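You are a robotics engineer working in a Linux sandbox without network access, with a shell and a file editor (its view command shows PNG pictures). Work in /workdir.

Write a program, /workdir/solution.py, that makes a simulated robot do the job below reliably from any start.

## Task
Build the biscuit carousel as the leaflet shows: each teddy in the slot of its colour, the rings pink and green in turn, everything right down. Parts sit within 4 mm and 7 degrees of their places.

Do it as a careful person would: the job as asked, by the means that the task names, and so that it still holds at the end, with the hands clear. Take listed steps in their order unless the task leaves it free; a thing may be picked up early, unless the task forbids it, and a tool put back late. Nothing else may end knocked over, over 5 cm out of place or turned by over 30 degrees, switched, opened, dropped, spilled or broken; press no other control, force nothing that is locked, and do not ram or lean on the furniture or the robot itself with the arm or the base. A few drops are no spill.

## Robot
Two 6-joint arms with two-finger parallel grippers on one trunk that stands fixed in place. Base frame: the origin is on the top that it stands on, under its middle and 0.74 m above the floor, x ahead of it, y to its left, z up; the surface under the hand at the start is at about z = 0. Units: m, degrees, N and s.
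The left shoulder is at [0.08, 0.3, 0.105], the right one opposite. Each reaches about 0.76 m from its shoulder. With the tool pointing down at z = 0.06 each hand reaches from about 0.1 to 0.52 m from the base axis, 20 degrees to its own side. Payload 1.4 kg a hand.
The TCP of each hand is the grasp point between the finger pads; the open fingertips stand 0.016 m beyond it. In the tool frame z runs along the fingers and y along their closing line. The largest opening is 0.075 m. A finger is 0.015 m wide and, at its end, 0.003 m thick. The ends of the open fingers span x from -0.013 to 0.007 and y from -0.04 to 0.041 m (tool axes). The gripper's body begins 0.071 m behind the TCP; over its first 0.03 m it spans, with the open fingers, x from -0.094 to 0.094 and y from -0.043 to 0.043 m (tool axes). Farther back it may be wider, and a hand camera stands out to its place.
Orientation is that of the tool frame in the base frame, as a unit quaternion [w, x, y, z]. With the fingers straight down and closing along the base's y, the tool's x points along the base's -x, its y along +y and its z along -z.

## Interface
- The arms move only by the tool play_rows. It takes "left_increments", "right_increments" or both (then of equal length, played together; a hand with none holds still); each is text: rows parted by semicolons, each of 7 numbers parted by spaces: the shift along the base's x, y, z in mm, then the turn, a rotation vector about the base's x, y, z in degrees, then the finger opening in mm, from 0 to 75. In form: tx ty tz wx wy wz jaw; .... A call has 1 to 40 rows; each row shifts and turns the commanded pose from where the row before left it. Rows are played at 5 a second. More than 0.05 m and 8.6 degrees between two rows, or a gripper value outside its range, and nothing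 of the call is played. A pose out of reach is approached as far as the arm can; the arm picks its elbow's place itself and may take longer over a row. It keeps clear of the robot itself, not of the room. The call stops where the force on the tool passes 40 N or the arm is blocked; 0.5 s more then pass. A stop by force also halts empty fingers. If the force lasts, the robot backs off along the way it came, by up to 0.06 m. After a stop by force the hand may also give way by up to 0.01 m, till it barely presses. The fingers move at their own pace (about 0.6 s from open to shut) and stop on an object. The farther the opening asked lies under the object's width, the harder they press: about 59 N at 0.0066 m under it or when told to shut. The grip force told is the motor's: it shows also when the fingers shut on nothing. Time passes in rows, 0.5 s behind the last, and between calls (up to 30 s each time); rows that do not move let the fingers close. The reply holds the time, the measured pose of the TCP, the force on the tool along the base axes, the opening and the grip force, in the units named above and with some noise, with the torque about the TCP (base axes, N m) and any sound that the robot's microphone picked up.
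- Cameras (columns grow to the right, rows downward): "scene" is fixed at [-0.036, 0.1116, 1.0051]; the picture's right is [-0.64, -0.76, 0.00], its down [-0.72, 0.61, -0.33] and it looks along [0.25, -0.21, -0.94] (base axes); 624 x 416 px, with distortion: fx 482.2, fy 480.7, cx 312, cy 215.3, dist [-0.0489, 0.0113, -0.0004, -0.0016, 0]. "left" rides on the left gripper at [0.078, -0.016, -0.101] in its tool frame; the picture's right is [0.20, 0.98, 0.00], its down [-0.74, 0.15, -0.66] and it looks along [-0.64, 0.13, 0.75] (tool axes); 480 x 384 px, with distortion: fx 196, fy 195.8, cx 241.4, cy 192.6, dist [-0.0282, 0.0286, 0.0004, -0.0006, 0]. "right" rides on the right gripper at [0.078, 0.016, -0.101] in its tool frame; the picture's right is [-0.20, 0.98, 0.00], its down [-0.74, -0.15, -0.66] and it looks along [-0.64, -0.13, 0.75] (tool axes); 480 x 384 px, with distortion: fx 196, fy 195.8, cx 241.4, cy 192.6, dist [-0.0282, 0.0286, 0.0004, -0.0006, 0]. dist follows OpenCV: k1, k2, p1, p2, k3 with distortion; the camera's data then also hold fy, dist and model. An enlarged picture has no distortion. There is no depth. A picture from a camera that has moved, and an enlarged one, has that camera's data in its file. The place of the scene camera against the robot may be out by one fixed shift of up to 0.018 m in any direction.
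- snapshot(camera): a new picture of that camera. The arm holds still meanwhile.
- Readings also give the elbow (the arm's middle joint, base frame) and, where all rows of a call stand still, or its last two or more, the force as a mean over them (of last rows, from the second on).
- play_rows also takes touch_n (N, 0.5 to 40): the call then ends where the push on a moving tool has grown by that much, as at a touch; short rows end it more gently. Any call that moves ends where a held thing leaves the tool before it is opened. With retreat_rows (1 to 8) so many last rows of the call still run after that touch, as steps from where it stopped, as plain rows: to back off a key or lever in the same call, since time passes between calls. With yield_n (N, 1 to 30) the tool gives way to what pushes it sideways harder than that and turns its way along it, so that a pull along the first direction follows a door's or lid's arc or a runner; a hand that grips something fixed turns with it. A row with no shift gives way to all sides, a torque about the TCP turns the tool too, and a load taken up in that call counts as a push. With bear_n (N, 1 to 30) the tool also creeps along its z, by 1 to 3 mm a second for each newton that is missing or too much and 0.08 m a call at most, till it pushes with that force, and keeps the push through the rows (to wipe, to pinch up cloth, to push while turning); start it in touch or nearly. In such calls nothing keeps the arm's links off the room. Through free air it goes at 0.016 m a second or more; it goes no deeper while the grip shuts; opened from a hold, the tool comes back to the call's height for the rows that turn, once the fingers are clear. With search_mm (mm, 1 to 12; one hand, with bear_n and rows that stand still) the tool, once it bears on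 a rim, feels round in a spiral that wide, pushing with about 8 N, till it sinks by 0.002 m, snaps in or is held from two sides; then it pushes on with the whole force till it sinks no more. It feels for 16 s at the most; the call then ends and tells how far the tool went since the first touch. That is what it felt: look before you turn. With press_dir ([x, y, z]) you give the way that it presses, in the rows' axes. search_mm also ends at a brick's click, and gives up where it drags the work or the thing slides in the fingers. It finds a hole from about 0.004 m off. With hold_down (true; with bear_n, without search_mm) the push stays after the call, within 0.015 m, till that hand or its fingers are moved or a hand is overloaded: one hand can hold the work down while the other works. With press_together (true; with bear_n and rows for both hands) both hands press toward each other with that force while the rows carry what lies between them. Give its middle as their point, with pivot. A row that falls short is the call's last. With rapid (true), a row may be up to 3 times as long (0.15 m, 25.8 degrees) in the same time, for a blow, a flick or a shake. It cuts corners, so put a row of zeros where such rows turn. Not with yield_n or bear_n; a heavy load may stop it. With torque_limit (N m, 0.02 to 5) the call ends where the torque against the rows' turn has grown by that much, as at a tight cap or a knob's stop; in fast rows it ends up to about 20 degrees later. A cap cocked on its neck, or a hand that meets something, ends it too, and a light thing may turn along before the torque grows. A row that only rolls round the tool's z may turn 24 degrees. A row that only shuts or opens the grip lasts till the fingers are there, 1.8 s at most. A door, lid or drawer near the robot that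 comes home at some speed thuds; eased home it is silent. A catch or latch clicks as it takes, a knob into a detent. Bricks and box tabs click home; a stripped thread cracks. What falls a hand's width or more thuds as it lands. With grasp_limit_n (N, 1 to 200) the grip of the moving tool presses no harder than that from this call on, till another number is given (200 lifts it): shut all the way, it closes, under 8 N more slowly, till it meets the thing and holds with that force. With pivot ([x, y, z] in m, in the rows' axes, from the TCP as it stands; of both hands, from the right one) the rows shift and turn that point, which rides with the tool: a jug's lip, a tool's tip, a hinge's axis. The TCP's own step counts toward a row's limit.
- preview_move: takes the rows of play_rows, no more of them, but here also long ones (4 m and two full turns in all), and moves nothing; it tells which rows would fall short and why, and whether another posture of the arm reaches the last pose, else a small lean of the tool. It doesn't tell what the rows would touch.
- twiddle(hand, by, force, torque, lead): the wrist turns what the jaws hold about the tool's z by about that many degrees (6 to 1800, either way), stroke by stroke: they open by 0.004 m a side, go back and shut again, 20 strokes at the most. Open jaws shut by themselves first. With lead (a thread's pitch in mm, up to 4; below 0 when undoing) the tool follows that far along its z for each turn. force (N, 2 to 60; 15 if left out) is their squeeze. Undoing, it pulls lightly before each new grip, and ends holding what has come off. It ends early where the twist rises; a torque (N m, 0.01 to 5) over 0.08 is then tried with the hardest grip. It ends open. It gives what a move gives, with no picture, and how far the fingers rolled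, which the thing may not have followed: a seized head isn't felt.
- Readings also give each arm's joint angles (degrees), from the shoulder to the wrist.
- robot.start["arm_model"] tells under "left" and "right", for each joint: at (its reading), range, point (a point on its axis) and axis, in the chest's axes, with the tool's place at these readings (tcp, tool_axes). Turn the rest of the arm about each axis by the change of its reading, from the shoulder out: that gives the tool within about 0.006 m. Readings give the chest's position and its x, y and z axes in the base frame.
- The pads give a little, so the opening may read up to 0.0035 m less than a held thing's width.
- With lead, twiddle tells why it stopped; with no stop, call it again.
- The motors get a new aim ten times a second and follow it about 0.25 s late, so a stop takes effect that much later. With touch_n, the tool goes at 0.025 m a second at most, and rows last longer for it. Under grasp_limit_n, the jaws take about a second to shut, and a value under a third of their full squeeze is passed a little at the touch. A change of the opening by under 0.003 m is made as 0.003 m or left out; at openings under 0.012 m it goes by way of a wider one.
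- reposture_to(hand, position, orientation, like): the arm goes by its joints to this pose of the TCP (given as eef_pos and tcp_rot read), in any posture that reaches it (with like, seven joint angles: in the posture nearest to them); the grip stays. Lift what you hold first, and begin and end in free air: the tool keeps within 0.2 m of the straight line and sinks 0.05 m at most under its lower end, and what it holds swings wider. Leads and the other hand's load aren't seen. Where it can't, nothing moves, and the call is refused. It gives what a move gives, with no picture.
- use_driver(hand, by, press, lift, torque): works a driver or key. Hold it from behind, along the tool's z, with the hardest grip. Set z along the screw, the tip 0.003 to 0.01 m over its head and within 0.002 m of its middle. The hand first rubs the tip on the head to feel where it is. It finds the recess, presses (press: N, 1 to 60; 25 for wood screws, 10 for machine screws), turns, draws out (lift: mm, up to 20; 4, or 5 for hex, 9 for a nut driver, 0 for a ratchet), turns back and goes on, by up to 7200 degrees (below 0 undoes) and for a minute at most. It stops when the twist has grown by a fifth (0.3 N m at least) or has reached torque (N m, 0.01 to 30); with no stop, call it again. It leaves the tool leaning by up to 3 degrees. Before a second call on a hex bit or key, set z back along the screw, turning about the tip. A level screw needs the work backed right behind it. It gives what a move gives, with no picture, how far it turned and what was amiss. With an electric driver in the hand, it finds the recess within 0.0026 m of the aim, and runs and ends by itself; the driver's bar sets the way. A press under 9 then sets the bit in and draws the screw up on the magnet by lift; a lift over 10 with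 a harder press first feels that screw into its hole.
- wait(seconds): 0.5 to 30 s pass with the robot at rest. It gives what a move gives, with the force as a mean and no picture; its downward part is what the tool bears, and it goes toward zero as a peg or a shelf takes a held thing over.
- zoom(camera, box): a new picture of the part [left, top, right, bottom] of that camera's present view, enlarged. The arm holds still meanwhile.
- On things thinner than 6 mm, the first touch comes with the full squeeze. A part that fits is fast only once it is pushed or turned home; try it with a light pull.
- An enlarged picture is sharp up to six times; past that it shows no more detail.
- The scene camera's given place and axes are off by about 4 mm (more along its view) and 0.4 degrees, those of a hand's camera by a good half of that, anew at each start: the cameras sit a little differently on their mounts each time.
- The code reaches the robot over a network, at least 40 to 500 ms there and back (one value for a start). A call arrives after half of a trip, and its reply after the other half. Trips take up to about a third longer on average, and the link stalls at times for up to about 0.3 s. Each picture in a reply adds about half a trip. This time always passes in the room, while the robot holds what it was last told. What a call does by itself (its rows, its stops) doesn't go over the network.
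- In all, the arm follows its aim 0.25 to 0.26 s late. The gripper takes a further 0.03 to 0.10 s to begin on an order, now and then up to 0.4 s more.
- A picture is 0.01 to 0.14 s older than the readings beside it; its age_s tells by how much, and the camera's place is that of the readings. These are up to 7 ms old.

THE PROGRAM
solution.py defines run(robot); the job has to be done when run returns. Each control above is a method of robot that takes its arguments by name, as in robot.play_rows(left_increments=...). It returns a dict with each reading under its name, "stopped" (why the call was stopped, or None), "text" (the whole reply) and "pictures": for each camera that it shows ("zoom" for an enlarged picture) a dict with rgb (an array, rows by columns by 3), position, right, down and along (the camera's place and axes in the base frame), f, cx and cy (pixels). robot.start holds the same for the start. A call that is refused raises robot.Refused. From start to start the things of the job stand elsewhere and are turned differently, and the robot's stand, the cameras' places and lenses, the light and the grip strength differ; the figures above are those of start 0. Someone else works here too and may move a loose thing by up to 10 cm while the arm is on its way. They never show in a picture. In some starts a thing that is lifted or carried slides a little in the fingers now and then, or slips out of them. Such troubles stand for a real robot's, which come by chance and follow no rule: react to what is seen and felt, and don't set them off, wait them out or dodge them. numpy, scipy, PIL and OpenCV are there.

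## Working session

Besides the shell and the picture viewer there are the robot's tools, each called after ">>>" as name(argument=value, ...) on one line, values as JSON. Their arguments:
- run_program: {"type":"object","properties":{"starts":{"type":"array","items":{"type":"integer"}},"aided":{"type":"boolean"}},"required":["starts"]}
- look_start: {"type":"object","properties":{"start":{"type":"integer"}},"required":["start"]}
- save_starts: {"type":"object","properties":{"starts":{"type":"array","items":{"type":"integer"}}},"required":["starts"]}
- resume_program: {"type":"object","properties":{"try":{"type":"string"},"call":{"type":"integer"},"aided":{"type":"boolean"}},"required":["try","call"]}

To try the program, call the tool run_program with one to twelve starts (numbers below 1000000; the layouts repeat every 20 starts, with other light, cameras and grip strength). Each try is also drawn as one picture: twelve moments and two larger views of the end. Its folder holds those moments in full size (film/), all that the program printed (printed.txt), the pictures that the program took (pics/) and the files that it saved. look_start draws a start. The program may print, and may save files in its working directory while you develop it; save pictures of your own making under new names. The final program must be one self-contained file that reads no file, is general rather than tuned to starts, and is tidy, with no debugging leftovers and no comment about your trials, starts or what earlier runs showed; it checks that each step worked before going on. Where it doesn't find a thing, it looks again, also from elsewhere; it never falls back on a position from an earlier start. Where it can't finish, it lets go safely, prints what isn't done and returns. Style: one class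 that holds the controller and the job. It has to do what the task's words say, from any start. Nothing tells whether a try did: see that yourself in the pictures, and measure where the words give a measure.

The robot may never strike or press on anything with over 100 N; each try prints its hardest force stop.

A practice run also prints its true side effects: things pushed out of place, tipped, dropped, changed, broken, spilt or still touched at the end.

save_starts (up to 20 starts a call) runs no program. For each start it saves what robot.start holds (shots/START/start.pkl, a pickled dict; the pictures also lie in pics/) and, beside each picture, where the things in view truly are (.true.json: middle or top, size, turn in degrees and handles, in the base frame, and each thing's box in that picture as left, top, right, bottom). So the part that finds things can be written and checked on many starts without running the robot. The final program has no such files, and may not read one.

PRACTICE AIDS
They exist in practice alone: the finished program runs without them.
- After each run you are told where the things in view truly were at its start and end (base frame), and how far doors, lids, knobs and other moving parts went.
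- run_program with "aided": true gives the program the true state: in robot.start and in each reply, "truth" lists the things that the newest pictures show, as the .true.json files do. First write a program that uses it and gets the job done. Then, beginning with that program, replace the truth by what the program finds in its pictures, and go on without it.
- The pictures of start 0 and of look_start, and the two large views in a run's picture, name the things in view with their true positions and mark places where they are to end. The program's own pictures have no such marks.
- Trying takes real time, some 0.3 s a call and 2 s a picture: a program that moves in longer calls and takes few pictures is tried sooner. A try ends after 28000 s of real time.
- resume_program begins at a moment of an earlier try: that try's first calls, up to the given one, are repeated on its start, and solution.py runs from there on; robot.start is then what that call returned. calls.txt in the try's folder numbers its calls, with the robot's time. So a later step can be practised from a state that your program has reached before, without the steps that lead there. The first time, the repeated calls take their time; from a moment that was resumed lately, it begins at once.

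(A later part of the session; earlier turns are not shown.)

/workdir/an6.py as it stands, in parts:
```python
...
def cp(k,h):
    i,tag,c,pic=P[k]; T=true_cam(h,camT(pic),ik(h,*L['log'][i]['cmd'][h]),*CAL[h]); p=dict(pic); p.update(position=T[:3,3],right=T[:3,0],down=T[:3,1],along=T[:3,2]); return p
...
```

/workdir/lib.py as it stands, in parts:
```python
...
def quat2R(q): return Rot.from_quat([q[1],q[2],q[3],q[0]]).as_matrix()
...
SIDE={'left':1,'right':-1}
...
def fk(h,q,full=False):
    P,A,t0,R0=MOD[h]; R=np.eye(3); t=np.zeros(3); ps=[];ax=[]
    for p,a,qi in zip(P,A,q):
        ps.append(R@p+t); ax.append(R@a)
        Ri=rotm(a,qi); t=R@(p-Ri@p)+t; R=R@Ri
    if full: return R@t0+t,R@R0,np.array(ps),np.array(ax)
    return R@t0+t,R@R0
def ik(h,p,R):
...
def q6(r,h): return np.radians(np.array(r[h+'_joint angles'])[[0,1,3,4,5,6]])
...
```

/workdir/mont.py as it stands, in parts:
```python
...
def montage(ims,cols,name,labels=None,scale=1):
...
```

View /workdir/v/m.png

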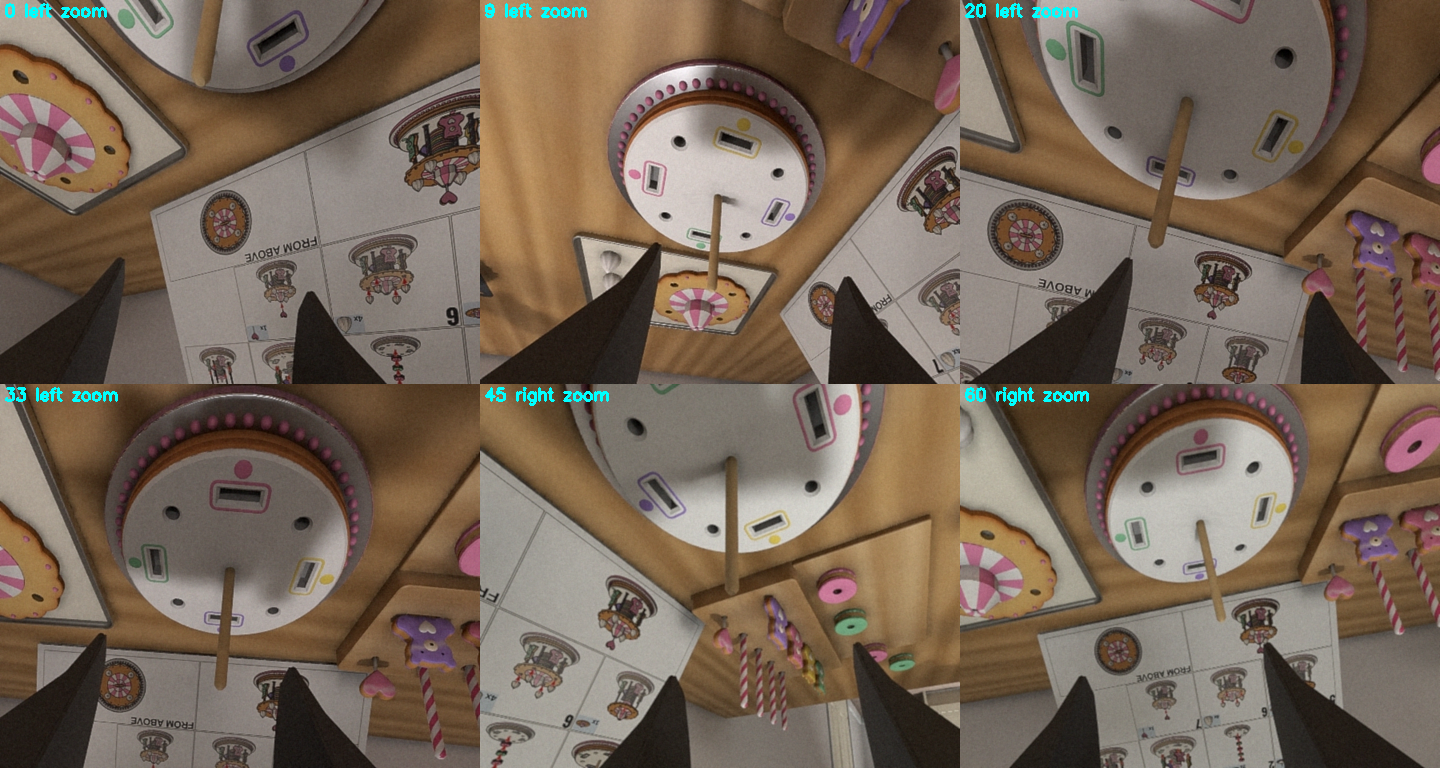

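```bash
mkdir -p /workdir/src && cd /workdir
cat > build.sh <<'E'
#!/bin/sh
cd /workdir && cat src/[a-z]_*.py > carousel.py
E
chmod +x build.sh
cat > src/a_geometry.py <<'E'
"""Builds the biscuit carousel with a two-armed robot.

Every part is known as a painted mesh and is located by fitting its edges to the hand cameras'
pictures. The arms are calibrated on the carousel's base. One hand carries a part while the other
watches from the side. Lengths are in millimetres, and poses are 4 x 4 matrices in the base frame.
"""
from dataclasses import dataclass, field
from functools import lru_cache
from itertools import product

import cv2
import numpy as np
from numpy.lib.stride_tricks import sliding_window_view
from scipy.optimize import least_squares
from scipy.spatial import ConvexHull
from scipy.spatial.transform import Rotation

# ---------------------------------------------------------------- poses

X, Y, Z = np.eye(3)


def pose(position=(0, 0, 0), rotation=np.eye(3)):
    result = np.eye(4)
    result[:3, :3], result[:3, 3] = rotation, position
    return result


def shift(x=0, y=0, z=0):
    return pose((x, y, z))


def spin(vector):
    return cv2.Rodrigues(np.array(vector, float))[0]


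def turn(axis, degrees):
    return pose(rotation=spin(axis * np.radians(degrees)))


def inverse(frame):
    return pose(-frame[:3, 3] @ frame[:3, :3], frame[:3, :3].T)


def apply(frame, points):
    return np.asarray(points) @ frame[:3, :3].T + frame[:3, 3]


def from_twist(twist):
    return pose(twist[:3], spin(twist[3:]))


def to_twist(frame):
    return np.r_[frame[:3, 3], Rotation.from_matrix(frame[:3, :3]).as_rotvec()]


def spread(x, y, z, about_x, about_y, about_z):
    """Standard deviations of a pose, given in millimetres and degrees."""
    return np.r_[x, y, z, np.radians([about_x, about_y, about_z])]


def length(vectors):
    return np.linalg.norm(vectors, axis=-1)


def unit(vectors):
    return vectors / np.maximum(length(vectors), 1e-9)[..., None]


def angle(a, b):
    return np.degrees(np.arccos(np.clip(unit(a) @ unit(b), -1, 1)))


def heading(vector):
    return np.degrees(np.arctan2(vector[1], vector[0]))


def pointing(azimuth, tilt):
    """Tool orientation with the fingers tilted from straight down toward an azimuth."""
    return turn(Z, azimuth) @ turn(Y, 180 - tilt)


E
cat > src/b_shapes.py <<'E'
# ---------------------------------------------------------------- painted meshes

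PAINTS = ('plain', 'pink', 'green', 'purple', 'yellow', 'white', 'red', 'pale', 'biscuit')
SLOT_COLOURS = ('purple', 'yellow', 'pink', 'green')
DECK, DOWEL_TOP, SLOT_RADIUS, HOLE_RADIUS = 28, 131, 58, 60
RING_HEIGHT, POLE_LENGTH, ROOF_PLATE, ROOF_HEIGHT = 16, 118, 8, 52
TAB, STICK = 14, 28
UPRIGHT = turn(X, 90)


class Shape:
    """Painted triangles for the cameras, and blocks (centre, half sizes, corner radius) for the planner."""

    def __init__(self, pieces, blocks=()):
        self.triangles = np.concatenate([triangles for triangles, _ in pieces])
        self.paints = np.concatenate([paints for _, paints in pieces])
        self.blocks = np.array(blocks, float).reshape(-1, 7)
        corners = self.triangles.reshape(-1, 3)
        self.centre = (corners.min(0) + corners.max(0)) / 2
        self.radius = length(corners - self.centre).max()
        first, second, third = self.triangles.transpose(1, 0, 2)
        self.normals = np.cross(second - first, third - first)
        ids = np.unique(corners.round(3) + 0.0, axis=0, return_inverse=True)[1].reshape(-1, 3).tolist()
        owner = {(face[k], face[k - 2]): i for i, face in enumerate(ids) for k in range(3)}
        self.neighbours = np.array([[owner.get((face[k - 2], face[k]), -1) for k in range(3)] for face in ids])

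    def borders(self, eye):
        """Start, end and paint of the edges at which a paint ends, as seen from the eye."""
        facing = np.einsum('ij,ij->i', self.normals, eye - self.triangles[:, 0]) > 0
        shown = np.append(np.where(facing, self.paints, 0), 0)
        face, k = np.nonzero((shown[:-1, None] > 0) & (shown[self.neighbours] != shown[:-1, None]))
        return self.triangles[face, k], self.triangles[face, k - 2], self.paints[face]


def skin(loops, paint):
    """Surface through counter-clockwise loops; paint is a name or a function of angle and height."""
    ahead = np.roll(loops, -1, axis=1)
    triangles = np.concatenate([np.stack([loops[:-1], ahead[:-1], loops[1:]], 2),
                                np.stack([ahead[:-1], ahead[1:], loops[1:]], 2)]).reshape(-1, 3, 3)
    sides = triangles[:, 1:] - triangles[:, :1]
    triangles = triangles[length(np.cross(sides[:, 0], sides[:, 1])) > 1e-6]
    names = [paint if isinstance(paint, str) else paint(heading(middle), middle[2]) for middle in triangles.mean(1)]
    return triangles, np.array([PAINTS.index(name) for name in names])


def circle(sides):
    angles = np.arange(sides) * 2 * np.pi / sides
    return np.c_[np.cos(angles), np.sin(angles)]


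def loft(outline, profile, paint):
    """An outline scaled and raised by each (scale, height) of the profile."""
    return skin(np.array([np.c_[outline * scale, np.full(len(outline), z)] for scale, z in profile]), paint)


def mirrored(half):
    half = np.array(half, float)
    return np.r_[half, half[-2:0:-1] * (-1, 1)]


def moved(frame, *pieces):
    return [(apply(frame, triangles), paints) for triangles, paints in pieces]


def hull(points):
    points = np.array(points, float)
    solid = ConvexHull(points)
    triangles = points[solid.simplices]
    normals = np.cross(triangles[:, 1] - triangles[:, 0], triangles[:, 2] - triangles[:, 0])
    inward = np.einsum('ij,ij->i', normals, solid.equations[:, :3]) < 0
    triangles[inward] = triangles[inward, ::-1]
    return triangles, np.zeros(len(triangles), int)


def box(*spans):
    return hull(list(product(*spans)))


def drum(radius, low, high):
    return 0, 0, (low + high) / 2, radius, radius, (high - low) / 2, radius


def slab(half_x, half_y, low, high):
    return 0, 0, (low + high) / 2, half_x, half_y, (high - low) / 2, 0


def stripes(count, phase=0):
    return lambda azimuth, _: ('pink', 'white')[int((azimuth - phase) % 360 * count / 360) % 2]


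def iced(outline, colour, core, face):
    """A biscuit lying flat, iced on both faces."""
    icing = loft(outline, [(1, core), (0.99, face - 0.7), (0.95, face), (0, face)], colour)
    return [loft(outline, [(0, -core), (1.03, -core), (1.03, core), (0, core)], 'plain'),
            icing, *moved(turn(Y, 180), icing)]


HEART = mirrored([(0, -17), (3.6, -13.4), (8.4, -8.4), (12.6, -3.6), (15.1, 0.6), (15.8, 4), (15.1, 7.6),
                  (12.6, 11), (8.1, 12.6), (4.2, 11.5), (1.5, 9), (0, 6.7)])
TEDDY = mirrored([(0, 15.1), (4.7, 15.4), (9.2, 16), (13.2, 14.9), (16.7, 15.3), (20.5, 17.3), (23.2, 20.5),
                  (24.3, 24.5), (24, 27.3), (22.2, 29.7), (19.2, 30.7), (16.5, 33), (13.7, 37.5), (13.1, 39.4),
                  (14.7, 42.5), (16.4, 47), (17, 51.5), (16.6, 55), (16.8, 56.3), (18, 58.7), (17.9, 61),
                  (16.5, 62.8), (14.2, 63.5), (12.2, 63.1), (10.7, 61.7), (9.5, 59.9), (5.2, 60.7), (0, 60.9)])


def base_shape(_):
    pieces = [loft(circle(32), [(100, 0), (100, 5), (84, 5), (84, DECK - 2), (0, DECK - 2)], 'plain'),
              loft(circle(64), [(82.5, DECK - 2), (82.5, DECK), (0, DECK)], 'white'),
              loft(circle(12), [(4, DECK), (4, DOWEL_TOP - 4), (2, DOWEL_TOP), (0, DOWEL_TOP)], 'biscuit')]
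    corners = np.repeat([(1, 1), (-1, 1), (-1, -1), (1, -1)], 4, 0) * (4.6, 13.6)
    arcs = circle(12)[[(3 * side + k) % 12 for side in range(4) for k in range(4)]]
    frame = np.array([np.c_[corners + radius * arcs + (SLOT_RADIUS, 0), np.zeros(16)] for radius in (4.9, 3.1)])
    for k, colour in enumerate(SLOT_COLOURS):
        dot = moved(shift(74.1), loft(circle(16), [(5.1, 0), (0, 0)], colour))
        pieces += moved(turn(Z, 90 * k) @ shift(z=DECK + 0.1), skin(frame, colour), *dot)
    return Shape(pieces, [drum(100, 0, 12), drum(84, 0, DECK), drum(4, DECK, DOWEL_TOP)])


def ring_shape(colour):
    profile = [(5, 0), (20.5, 0), (21.5, 1), (21.5, 4.5), (21.5, 11.5), (21.5, 15), (20.5, 16), (5, 16),
               (5, 11.5), (5, 4.5), (5, 0)]
    return Shape([loft(circle(32), profile, lambda _, z: 'plain' if 4.5 < z < 11.5 else colour)],
                 [drum(21.5, 0, RING_HEIGHT)])


def teddy_shape(colour):
    face = (moved(shift(y=-9.3), loft(HEART * (0.456, 0.443), [(1, 5.4), (0, 5.4)], 'white'))
            + moved(shift(y=8.6), loft(circle(16), [(5.6, 5.4), (0, 5.4)], 'white')))
    body = iced(TEDDY - (0, 36), colour, 3, 5) + face + moved(turn(Y, 180), *face)
    return Shape(moved(shift(z=36) @ UPRIGHT, *body) + [box((-12, 12), (-3, 3), (0, 16))],
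                 [slab(12, 3, 0, TAB), slab(25, 5, TAB, 32), slab(18.5, 5, 32, 64)])


def pole_shape(_):
    pitch = 38 / 12
    ends = [2.5, POLE_LENGTH - 2.5]
    heights = np.r_[ends[0], POLE_LENGTH / 2 + pitch * np.arange(-17, 18), ends[1]]
    profile = [(0, 0), (2, 0)] + [(4.55, z) for z in heights] + [(2, POLE_LENGTH), (0, POLE_LENGTH)]

    def helix(azimuth, z):
        return ('red', 'white')[int((azimuth + (z - POLE_LENGTH / 2) * 30 / pitch) % 180 // 90)]

    return Shape([loft(circle(12), profile, helix)], [drum(4.5, 0, POLE_LENGTH)])


def meringue_shape(_):
    profile = [(0, 0), (9.5, 0), (11.2, 3), (11.4, 6), (10.3, 10), (7.9, 15), (4.4, 20.5), (0.6, 26), (0, 26)]
    return Shape([loft(circle(24), profile, 'pale')], [drum(12, 0, 13), drum(8, 13, 26)])


def roof_shape(_):
    angles = np.arange(120) * 2 * np.pi / 120
    scallops = circle(120) * (76 + 4 * abs(np.cos(10 * angles)))[:, None]
    pieces = [loft(scallops, [(0, 0), (1, 0), (1, ROOF_PLATE), (0, ROOF_PLATE)], 'biscuit'),
              loft(circle(48), [(45, ROOF_PLATE), (21.5, 15)], stripes(16)),
              loft(circle(24), [(21.5, 15), (21.5, 32), (7, ROOF_HEIGHT), (4, ROOF_HEIGHT)], stripes(8))]
    bead = loft(circle(8), [(2.2, 0), (2.5, 1.2), (1.8, 2.8), (0, 3.5)], 'pink')
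    for k in range(16):
        if k % 4 != 2:
            pieces += moved(turn(Z, 22.5 * k) @ shift(73, 0, ROOF_PLATE), bead)
    return Shape(pieces, [drum(80, 0, ROOF_PLATE), drum(38, 0, 14), drum(21.5, 0, 40), drum(13, 0, ROOF_HEIGHT)])


def heart_shape(_):
    stick = loft(circle(8), [(0, 0), (2, 0), (2, STICK + 2)], 'white')
    return Shape(moved(shift(z=STICK + 17) @ UPRIGHT, *iced(HEART, 'pink', 2.5, 4)) + [stick],
                 [drum(2, 0, STICK), slab(9, 4, STICK, STICK + 9), slab(16, 4, STICK + 9, STICK + 30)])


SHAPE_MAKERS = {'base': base_shape, 'ring': ring_shape, 'teddy': teddy_shape, 'pole': pole_shape,
                'roof': roof_shape, 'meringue': meringue_shape, 'heart': heart_shape}


@lru_cache(None)
def shape_of(kind, colour):
    return SHAPE_MAKERS[kind](colour)


@dataclass(eq=False)
class Thing:
    kind: str
    colour: str
    pose: np.ndarray
    shape: Shape = None

    def __post_init__(self):
        self.shape = self.shape or shape_of(self.kind, self.colour)

    def __str__(self):
        return f'{self.colour} {self.kind}'

    @property
    def centre(self):
        return apply(self.pose, self.shape.centre)


E
cat > src/c_vision.py <<'E'
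# ---------------------------------------------------------------- vision

def ramp(values, low, high):
    return np.clip((values - low) / (high - low), 0, 1)


class View:
    """An undistorted picture with its camera's pose, and how much each pixel looks like each paint."""

    def __init__(self, picture, frame):
        self.pose, self.focal = frame, picture['f']
        self.middle = np.array([picture['cx'], picture['cy']])
        self.size = np.array(picture['rgb'].shape[1::-1])
        self.colours = cv2.GaussianBlur(picture['rgb'].astype(np.float32), (0, 0), 0.7)
        self.robot = []
        red, green, blue = np.log(self.colours + 6).transpose(2, 0, 1)
        warm, cool = red - green - 0.04, blue - green + 0.04
        lit = ramp(self.colours.max(2), 40, 65)
        layers = {
            'plain': 0 * lit,
            'pink': np.minimum(ramp(warm + 1.3 * cool, 0.1, 0.5), ramp(warm - cool, 0, 0.12)),
            'green': ramp(-warm, 0.04, 0.3),
            'purple': np.minimum(ramp(cool, 0.06, 0.3), ramp(cool - warm, -0.05, 0.08)),
            'yellow': np.minimum(ramp(-cool, 0.15, 0.6), ramp(-cool - 2.6 * warm, -0.05, 0.25)),
            'white': 1 - ramp(np.hypot(warm, cool), 0.15, 0.45),
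            'red': np.minimum(ramp(warm + cool, 0.2, 0.9), ramp(warm - cool, 0.1, 0.3)),
            'pale': 2 * ramp(cv2.GaussianBlur(cool, (0, 0), 1), -0.3, 0.1) * (1 - ramp(abs(warm), 0.15, 0.3)),
            'biscuit': np.minimum(ramp(-cool, 0.15, 0.55), ramp(warm, 0.03, 0.2)),
        }
        self.paints = np.stack([layers[name] * lit for name in PAINTS]).astype(np.float16)

    def project(self, points):
        local = apply(inverse(self.pose), points)
        return local[..., :2] / np.maximum(local[..., 2:], 1) * self.focal + self.middle

    def shows(self, pixels, margin=3):
        return ((pixels > margin) & (pixels < self.size - 1 - margin)).all(-1)

    def scale(self, point):
        """Pixels per millimetre at a point."""
        return self.focal / max(apply(inverse(self.pose), point)[2], 1)

    def first_hits(self, pixels, things):
        """The index of the nearest thing at each pixel (or -1), and its paint there."""
        rays = np.c_[(pixels - self.middle) / self.focal, np.ones(len(pixels))]
        nearest = np.full(len(rays), np.inf)
        owners, paints = np.full(len(rays), -1), np.zeros(len(rays), int)
        for index, thing in enumerate(things):
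            frame = inverse(self.pose) @ thing.pose
            near = np.nonzero(length(np.cross(unit(rays), apply(frame, thing.shape.centre))) < thing.shape.radius)[0]
            if not len(near):
                continue
            corners = apply(frame, thing.shape.triangles)
            volumes = np.einsum('ij,ij->i', thing.shape.normals @ frame[:3, :3].T, corners[:, 0])
            faces = np.nonzero((volumes < 0) & (corners[..., 2].max(1) > 1))[0]
            flat = corners[faces, :, :2] / np.maximum(corners[faces, :, 2:], 0.01)
            low, high, u, v = flat.min(1), flat.max(1), rays[near, :1], rays[near, 1:2]
            ray, face = np.nonzero((u >= low[:, 0]) & (u <= high[:, 0]) & (v >= low[:, 1]) & (v <= high[:, 1]))
            ray, face = near[ray], faces[face]
            weights = np.einsum('ij,ikj->ik', rays[ray], np.cross(corners[face], np.roll(corners[face], -1, 1)))
            inside = (weights <= 0).all(1)
            ray, face = ray[inside], face[inside]
            depths = volumes[face] / weights[inside].sum(1)
            np.minimum.at(nearest, ray, depths)
            won = depths == nearest[ray]
            owners[ray[won]], paints[ray[won]] = index, thing.shape.paints[face[won]]
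        return owners, paints

    def edges(self, thing, others=(), count=260):
        """Visible points of a thing where a paint ends: their places on it, outward image normals and paints."""
        starts, ends, paints = thing.shape.borders(apply(inverse(thing.pose), self.pose[:3, 3]))
        runs = self.project(apply(thing.pose, ends)) - self.project(apply(thing.pose, starts))
        travelled = np.r_[0, np.cumsum(np.minimum(length(runs), self.size[0]))]
        spacing = max(travelled[-1] / count, 2.5)
        marks = np.arange(spacing / 2, travelled[-1], spacing)
        edge = np.searchsorted(travelled, marks) - 1
        share = (marks - travelled[edge]) / np.diff(travelled)[edge]
        points = starts[edge] + share[:, None] * (ends - starts)[edge]
        normals, paints = unit(runs[edge, ::-1] * (-1, 1)), paints[edge]
        pixels = self.project(apply(thing.pose, points))
        scene = [thing] + [other for other in others if other is not thing]
        owners, shown = self.first_hits(np.r_[pixels - 0.8 * normals, pixels + 0.8 * normals], scene)
        inner, outer = shown.reshape(2, -1)
        keep = self.shows(pixels) & (owners[:len(pixels)] == 0) & (inner == paints) & (outer != paints)
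        return points[keep], normals[keep], paints[keep]

    def read_paint(self, paints, pixels, blur=0):
        """Each row of pixels read in the layer of its own paint."""
        values = np.zeros(pixels.shape[:2], np.float32)
        for paint in np.unique(paints):
            layer = self.paints[paint].astype(np.float32)
            values[paints == paint] = sample(cv2.GaussianBlur(layer, (0, 0), blur) if blur else layer,
                                             pixels[paints == paint])
        return values

    def match(self, pixels, normals, paints, reach):
        """How far along each normal the picture's edge lies, and whether there is one."""
        taps = np.arange(-3, 3.1, 0.5)
        kernel = -taps * np.exp(-taps ** 2 / 2)
        kernel /= kernel[kernel > 0].sum()
        steps = np.arange(-2 * round(reach) - 6, 2 * round(reach) + 7) / 2
        probes = pixels[:, None] + steps[:, None] * normals[:, None]
        drop = sliding_window_view(self.read_paint(paints, probes), len(taps), 1) @ kernel
        change = length(sliding_window_view(sample(self.colours, probes), len(taps), 1) @ kernel)
        steps, rows = steps[6:-6], np.arange(len(pixels))
        best = np.argmax(np.minimum(drop, 0.7 + 0.1 * drop) * (1 - 0.4 * (steps / reach) ** 2), 1)
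        peak = np.argmax(change * np.maximum(drop, 0) * (abs(steps - steps[best, None]) <= 2), 1)
        peak = np.clip(peak, 1, len(steps) - 2)
        before, at, after = (change[rows, peak + k] for k in (-1, 0, 1))
        vertex = np.clip((before - after) / np.minimum(2 * (before - 2 * at + after), -1e-6), -1, 1)
        return steps[peak] + vertex / 2, drop[rows, best] > 0.15


def sample(image, pixels):
    return cv2.remap(image, pixels.astype(np.float32), None, cv2.INTER_LINEAR, borderMode=cv2.BORDER_REPLICATE)


@dataclass
class Freedom:
    """A thing or view that a fit may move: about the axes of a frame, by so many standard deviations."""
    mover: object
    frame: np.ndarray
    spread: np.ndarray


@dataclass
class Fit:
    agreed: dict = field(default_factory=dict)
    expected: dict = field(default_factory=dict)
    information: np.ndarray = None

    def share(self, thing):
        return self.agreed[thing] / max(self.expected[thing], 20)


def fit(views, things, freedoms, others=(), reaches=(5, 2.5, 1.2, 0.8)):
    """Moves the free things and views until the things' edges lie on those in the pictures."""
    origins = [free.mover.pose for free in freedoms]
    prior = np.concatenate([free.spread for free in freedoms]) ** -2.0
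    state, result = np.zeros(len(prior)), Fit()
    for reach in reaches:
        groups = []
        for view, thing in product(views, things):
            points, normals, paints = view.edges(thing, [*things, *others, *view.robot])
            scale = view.scale(thing.centre)
            if len(points):
                pixels = view.project(apply(thing.pose, points))
                offsets, found = view.match(pixels, normals, paints, np.clip(reach * scale, 2, 30))
                groups.append((view, thing, points, normals, np.sum(pixels * normals, 1) + offsets, found, scale))
        for narrowing in (1, 0.7, 0.5, 0.35):
            system, pull = np.diag(prior), -prior * state
            result.agreed, result.expected = dict.fromkeys(things, 0), dict.fromkeys(things, 0)
            for view, thing, points, normals, targets, found, scale in groups:
                world = apply(thing.pose, points)
                errors = targets - np.sum(view.project(world) * normals, 1)
                slopes = edge_slopes(view, thing, world, normals, freedoms)
                noise = np.hypot(0.4, 0.2 * scale)
                weights = found / (1 + (errors / max(reach * scale * narrowing, 1.5 * noise)) ** 2) ** 2
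                weights *= min(1, 40 / len(points)) / noise ** 2
                system += slopes.T @ (slopes * weights[:, None])
                pull += slopes.T @ (weights * errors)
                result.agreed[thing] += int(np.sum(found & (abs(errors) < 2.5 * noise)))
                result.expected[thing] += len(points)
            state = state + np.linalg.solve(system, pull)
            for free, origin, twist in zip(freedoms, origins, state.reshape(-1, 6)):
                free.mover.pose = free.frame @ from_twist(twist) @ inverse(free.frame) @ origin
            result.information = system
    return result


def edge_slopes(view, thing, points, normals, freedoms):
    """Pixels that each edge point moves along its normal per unit of each freedom."""
    local = apply(inverse(view.pose), points)
    depth = local[:, 2:]
    push = np.c_[normals, -np.sum(normals * local[:, :2] / depth, 1)] * view.focal / depth @ view.pose[:3, :3].T
    columns = []
    for free in freedoms:
        sign = (free.mover is thing) - (free.mover is view)
        along = sign * push @ free.frame[:3, :3]
        columns += [along, np.cross(apply(inverse(free.frame), points), along)]
    return np.hstack(columns)


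E
./build.sh && python3 -c "
import time;t=time.time()
import carousel as C
for k in C.SHAPE_MAKERS: s=C.shape_of(k,'pink'); print(k,len(s.triangles),(s.neighbours<0).sum())
print(time.time()-t)"
```

```text
base 668 300
ring 640 0
teddy 844 184
pole 936 0
roof 1200 240
meringue 336 0
heart 332 52
0.4524049758911133
```

```bash
cd /workdir && cat > dv.py <<'E'
"""dev drawing helpers for carousel views"""
import numpy as np, cv2, pickle
import carousel as C
from mont import montage
np.set_printoptions(precision=2,suppress=True,linewidth=170)
def picpose(p):
    R=np.c_[p['right'],p['down'],p['along']]; u,_,v=np.linalg.svd(R); return C.pose(np.array(p['position'])*1000,u@v)
def overlay(view,things,others=(),up=1,crop=None,gamma=0.7,match=True):
    im=(255*(np.clip(view.colours,0,255)/255.)**gamma).astype(np.uint8)
    im=cv2.resize(im,None,fx=up,fy=up,interpolation=cv2.INTER_CUBIC)
    for t in things:
        P,n,pa=view.edges(t,[*things,*others,*view.robot])
        if not len(P): continue
        uv=view.project(C.apply(t.pose,P)); sc=view.scale(t.centre); off,found=view.match(uv,n,pa,max(2,0.8*sc)); noise=np.hypot(0.4,0.2*sc)
        for u,o,f in zip(uv,off,found):
            col=(0,255,255) if (f and abs(o)<2.5*noise) or not match else (255,0,0)
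            q=(u+0.5)*up-0.5; cv2.circle(im,(int(q[0]*16),int(q[1]*16)),14,col,-1,cv2.LINE_AA,4)
    if crop is not None:
        c=((view.project(crop[0])+0.5)*up).astype(int); r=crop[1]
        im=cv2.copyMakeBorder(im,r,r,r,r,cv2.BORDER_CONSTANT); c=np.clip(c,0,view.size*up); im=im[c[1]:c[1]+2*r,c[0]:c[0]+2*r]
    return im
def show(T): v=C.to_twist(T); return np.r_[v[:3],np.degrees(v[3:])].round(1)
E
cat > t1.py <<'E'
from dv import *
import an6, time
from carousel import *
def V(k,h):
    p=an6.cp(k,h); return View(p,picpose(p))
def rest(t,xy=5,z=1,tilt=0.5,yaw=5): return Freedom(t,pose(t.pose[:3,3]),spread(xy,xy,z,tilt,tilt,yaw))
ims=[]
def go(ks,h,t,yaws=(0,),**kw):
    vs=[V(k,h) for k in ks]; p0=t.pose; best=None; v0=[v.pose for v in vs]
    for y in yaws:
        t.pose=p0@turn(Z,y); t0=time.time()
        for v,p in zip(vs,v0): v.pose=p
        r=fit(vs,[t],[rest(t,**kw)]+[Freedom(v,v.pose,spread(.7,.7,.7,.1,.1,.1)) for v in vs[1:]])
        if best is None or r.share(t)>best[0]: best=(r.share(t),t.pose,r,[v.pose for v in vs])
    t.pose=best[1]
    for v,p in zip(vs,best[3]): v.pose=p
    print(t,ks,show(t.pose),round(best[0],2),best[2].expected[t],round(time.time()-t0,2))
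    for v in vs: ims.append(overlay(v,[t],up=2 if t.kind!='roof' else 1.25,crop=(t.centre if t.kind!='pole' else apply(t.pose,[0,0,100]),240)) if t.kind!='roof' else overlay(v,[t],up=1))
go([28],'left',Thing('teddy','pink',shift(401,175,10)@turn(Z,90)))
go([31],'left',Thing('teddy','purple',shift(401,115,10)@turn(Z,90)))
go([30],'left',Thing('ring','green',shift(331,205,8)))
go([29],'left',Thing('pole','',shift(466,205,8)),range(0,180,30),yaw=30)
go([34,36],'left',Thing('heart','',shift(466,105,10)@turn(Z,90)))
go([37,38],'right',Thing('meringue','',shift(270,-267,4)))
go([39,40],'right',Thing('roof','',shift(392,-285,4)),range(0,90,10))
montage(ims,4,'m')
E
python3 t1.py
```

```text
left [ 0.0786 -0.0166 -0.1    -0.5993 -0.4874  1.3036]
0.4917907895486588
right [ 0.0782  0.0164 -0.0996 -0.5154 -0.6317  1.6893]
0.47146679136648756
pink teddy [28] [402.3 177.   10.8   0.2   0.   90.1] 0.82 184 0.02
purple teddy [31] [401.1 115.9  12.2   0.2   0.2  91.3] 0.88 218 0.02
green ring [30] [332.5 207.5   7.3   0.1  -0.    2.1] 0.64 215 0.02
 pole [29] [468.9 208.3   8.5  -0.1   0.1  74.6] 0.22 86 0.02
 heart [34, 36] [464.4 109.9  12.5   1.2  -0.6  93.7] 0.69 338 0.04
 meringue [37, 38] [ 274.9 -268.4    4.4   -0.1   -0.1    0. ] 0.12 361 0.03
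 roof [39, 40] [ 398.5 -287.     5.8   -0.2    0.3    3.3] 0.69 442 0.05
```

View /workdir/v/m.png

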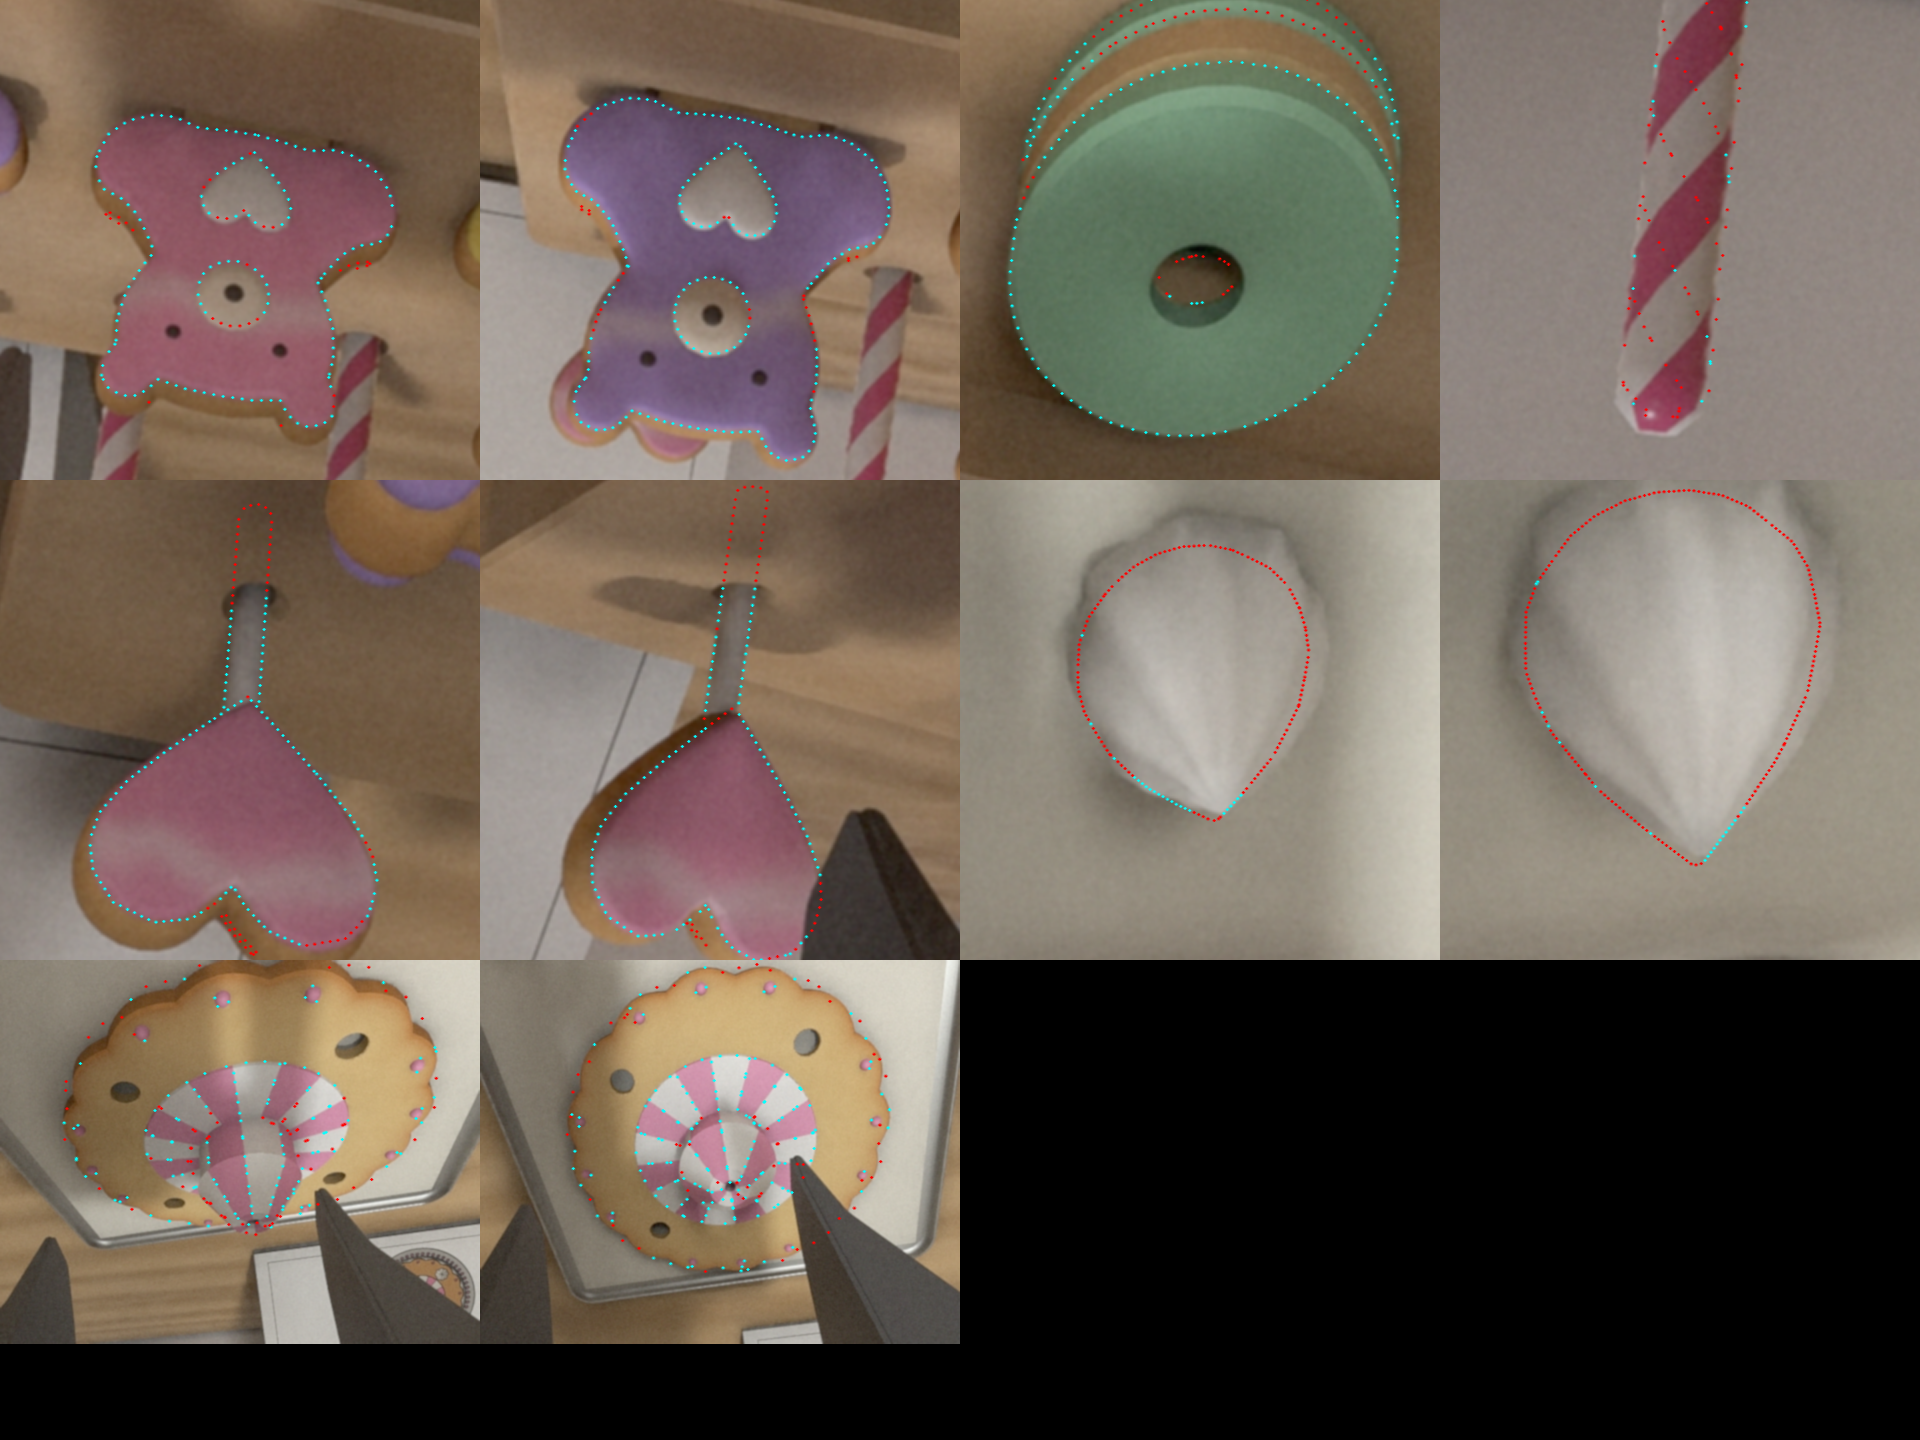

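```bash
cd /workdir && cat > t2.py <<'E'
from lib import *
import glob
for k in range(20):
    d=pickle.load(open(f'shots/{k}/start.pkl','rb'))
    e=[np.abs(fk(h,q6(d,h))[0]-d[h+'_eef_pos']).max()*1000 for h in SIDE]; print(np.round(e,1),end=' ')
print()
for run in ('005_start5','006_start4','006_start12','007_start4'):
    L=pickle.load(open(f'runs/{run}/log.pkl','rb'))
    for h in SIDE:
        rows=[];prev=None
        for l in L['log']:
            if l['name']!='play_rows' or h+'_increments' not in l['kw']: continue
            p,R=l['cmd'][h]; qc=ik(h,p,R); r=l['r']; qr=ik(h,np.array(r[h+'_eef_pos']),quat2R(r[h+'_tcp_rot']))
            if qc is None or qr is None: continue
            inc=np.array(l['kw'][h+'_increments'].split(';')[-1].split(),float)
            qb=ik(h,p-inc[:3]/1000*2,Rot.from_rotvec(-np.radians(inc[3:6])*2).as_matrix()@R)
            if qb is None: continue
            _,_,ps,ax=fk(h,qr,True); cm=p-0.044*R[:,0]-0.11*R[:,2]; tq=(np.cross(cm-ps,-Z)*ax).sum(1)
            rows.append(np.r_[np.degrees(qr-qc),np.degrees(qc-qb),tq])
        A=np.array(rows); print(run,h,len(A))
        for j in range(6):
            m=abs(A[:,6+j])>1.2
            if m.sum()<5: continue
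            D=np.c_[np.ones(m.sum()),-np.sign(A[m,6+j]),A[m,12+j]-A[m,12+j].mean()]; x=np.linalg.lstsq(D,A[m,j],rcond=None)[0]
            print('   j%d n%d bias %.2f band %.2f sag %.2f res %.2f'%(j+1,m.sum(),*x,(D@x-A[m,j]).std()),end='' if j%2==0 else '\n')
        print()
E
python3 t2.py
```

```text
[0.4 0.1] [0.1 0.4] [0.4 0.4] [0.5 0.4] [0.2 0.3] [0.2 0.2] [0.1 0.5] [0.1 0.3] [0.5 0.3] [0.2 0.3] [0.3 0.4] [0.4 0.2] [0.3 0.5] [0.5 0.4] [0.4 0.4] [0.1 0.2] [0.3 0.5] [0.4 0.2] [0.4 0.1] [0.2 0.1] 
005_start5 left 10
   j1 n6 bias 0.32 band 0.67 sag 0.00 res 0.18   j2 n10 bias 0.09 band 0.54 sag -0.10 res 0.22
   j3 n10 bias -0.05 band 0.53 sag -10.15 res 0.23   j4 n9 bias -0.00 band 0.48 sag 7.22 res 0.10
   j5 n5 bias 0.03 band 0.74 sag -38.64 res 0.08   j6 n5 bias 0.32 band 0.58 sag 327.83 res 0.08

005_start5 right 11
   j1 n7 bias -1.25 band 2.03 sag 0.00 res 4.02   j2 n11 bias 1.69 band -0.17 sag -28.28 res 3.29
   j3 n11 bias -2.04 band 0.31 sag -8.07 res 4.67   j4 n9 bias 2.19 band 0.37 sag -15.09 res 4.10
   j5 n6 bias -2.59 band 2.95 sag -1.93 res 5.19   j6 n7 bias 0.05 band 0.79 sag 486.15 res 0.62

006_start4 left 39
   j1 n24 bias 0.05 band 0.21 sag 0.00 res 0.16   j2 n29 bias 0.24 band 0.75 sag 1.27 res 0.53
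   j3 n30 bias -0.27 band 0.73 sag 6.32 res 0.84   j4 n28 bias 0.26 band 0.59 sag -1.65 res 0.47
   j5 n29 bias -0.00 band 0.47 sag -0.36 res 0.20   j6 n30 bias 0.04 band 0.32 sag 46.65 res 0.23

006_start4 right 40
   j1 n30 bias 0.01 band 0.29 sag 0.00 res 0.24   j2 n35 bias 0.07 band 0.55 sag -3.66 res 0.31
   j3 n31 bias 0.01 band 0.60 sag 9.77 res 0.46   j4 n33 bias 0.13 band 0.53 sag -1.35 res 0.32
   j5 n31 bias -0.09 band 0.47 sag 7.61 res 0.15   j6 n34 bias 0.09 band 0.44 sag 112.66 res 0.21

006_start12 left 38
   j1 n25 bias -0.18 band 0.21 sag 0.00 res 0.18   j2 n33 bias -0.87 band 0.84 sag -4.99 res 0.48
   j3 n36 bias 1.55 band 1.03 sag 5.41 res 0.98   j4 n35 bias -0.70 band 0.68 sag -14.91 res 0.49
   j5 n34 bias -0.19 band 0.35 sag -10.30 res 0.17   j6 n34 bias -0.10 band 0.36 sag 82.91 res 0.18

006_start12 right 40
   j1 n27 bias -0.02 band 0.33 sag 0.00 res 0.24   j2 n33 bias -0.08 band 0.58 sag 0.03 res 0.28
   j3 n32 bias 0.08 band 0.61 sag -2.37 res 0.32   j4 n33 bias 0.07 band 0.45 sag 6.02 res 0.20
   j5 n33 bias -0.13 band 0.41 sag -0.87 res 0.22   j6 n35 bias 0.14 band 0.42 sag -46.74 res 0.20

007_start4 left 43
   j1 n15 bias -0.14 band 0.23 sag 0.00 res 0.24   j2 n19 bias 0.08 band 0.61 sag -0.63 res 0.26
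   j3 n18 bias -0.01 band 0.78 sag -6.56 res 0.35   j4 n18 bias 0.18 band 0.73 sag 2.58 res 0.35
   j5 n13 bias -0.20 band 0.47 sag -2.43 res 0.20   j6 n13 bias -0.19 band 0.31 sag 103.14 res 0.29

007_start4 right 16
   j1 n8 bias -0.07 band 5.94 sag 0.00 res 12.10   j2 n12 bias 9.15 band 3.68 sag -66.67 res 11.69
   j3 n11 bias -9.36 band 0.57 sag 122.52 res 10.50   j4 n10 bias 8.18 band 2.58 sag -72.84 res 11.49
   j5 n5 bias -7.34 band 6.72 sag -14.22 res 1.10   j6 n5 bias -4.94 band 4.29 sag 140.85 res 1.51
```

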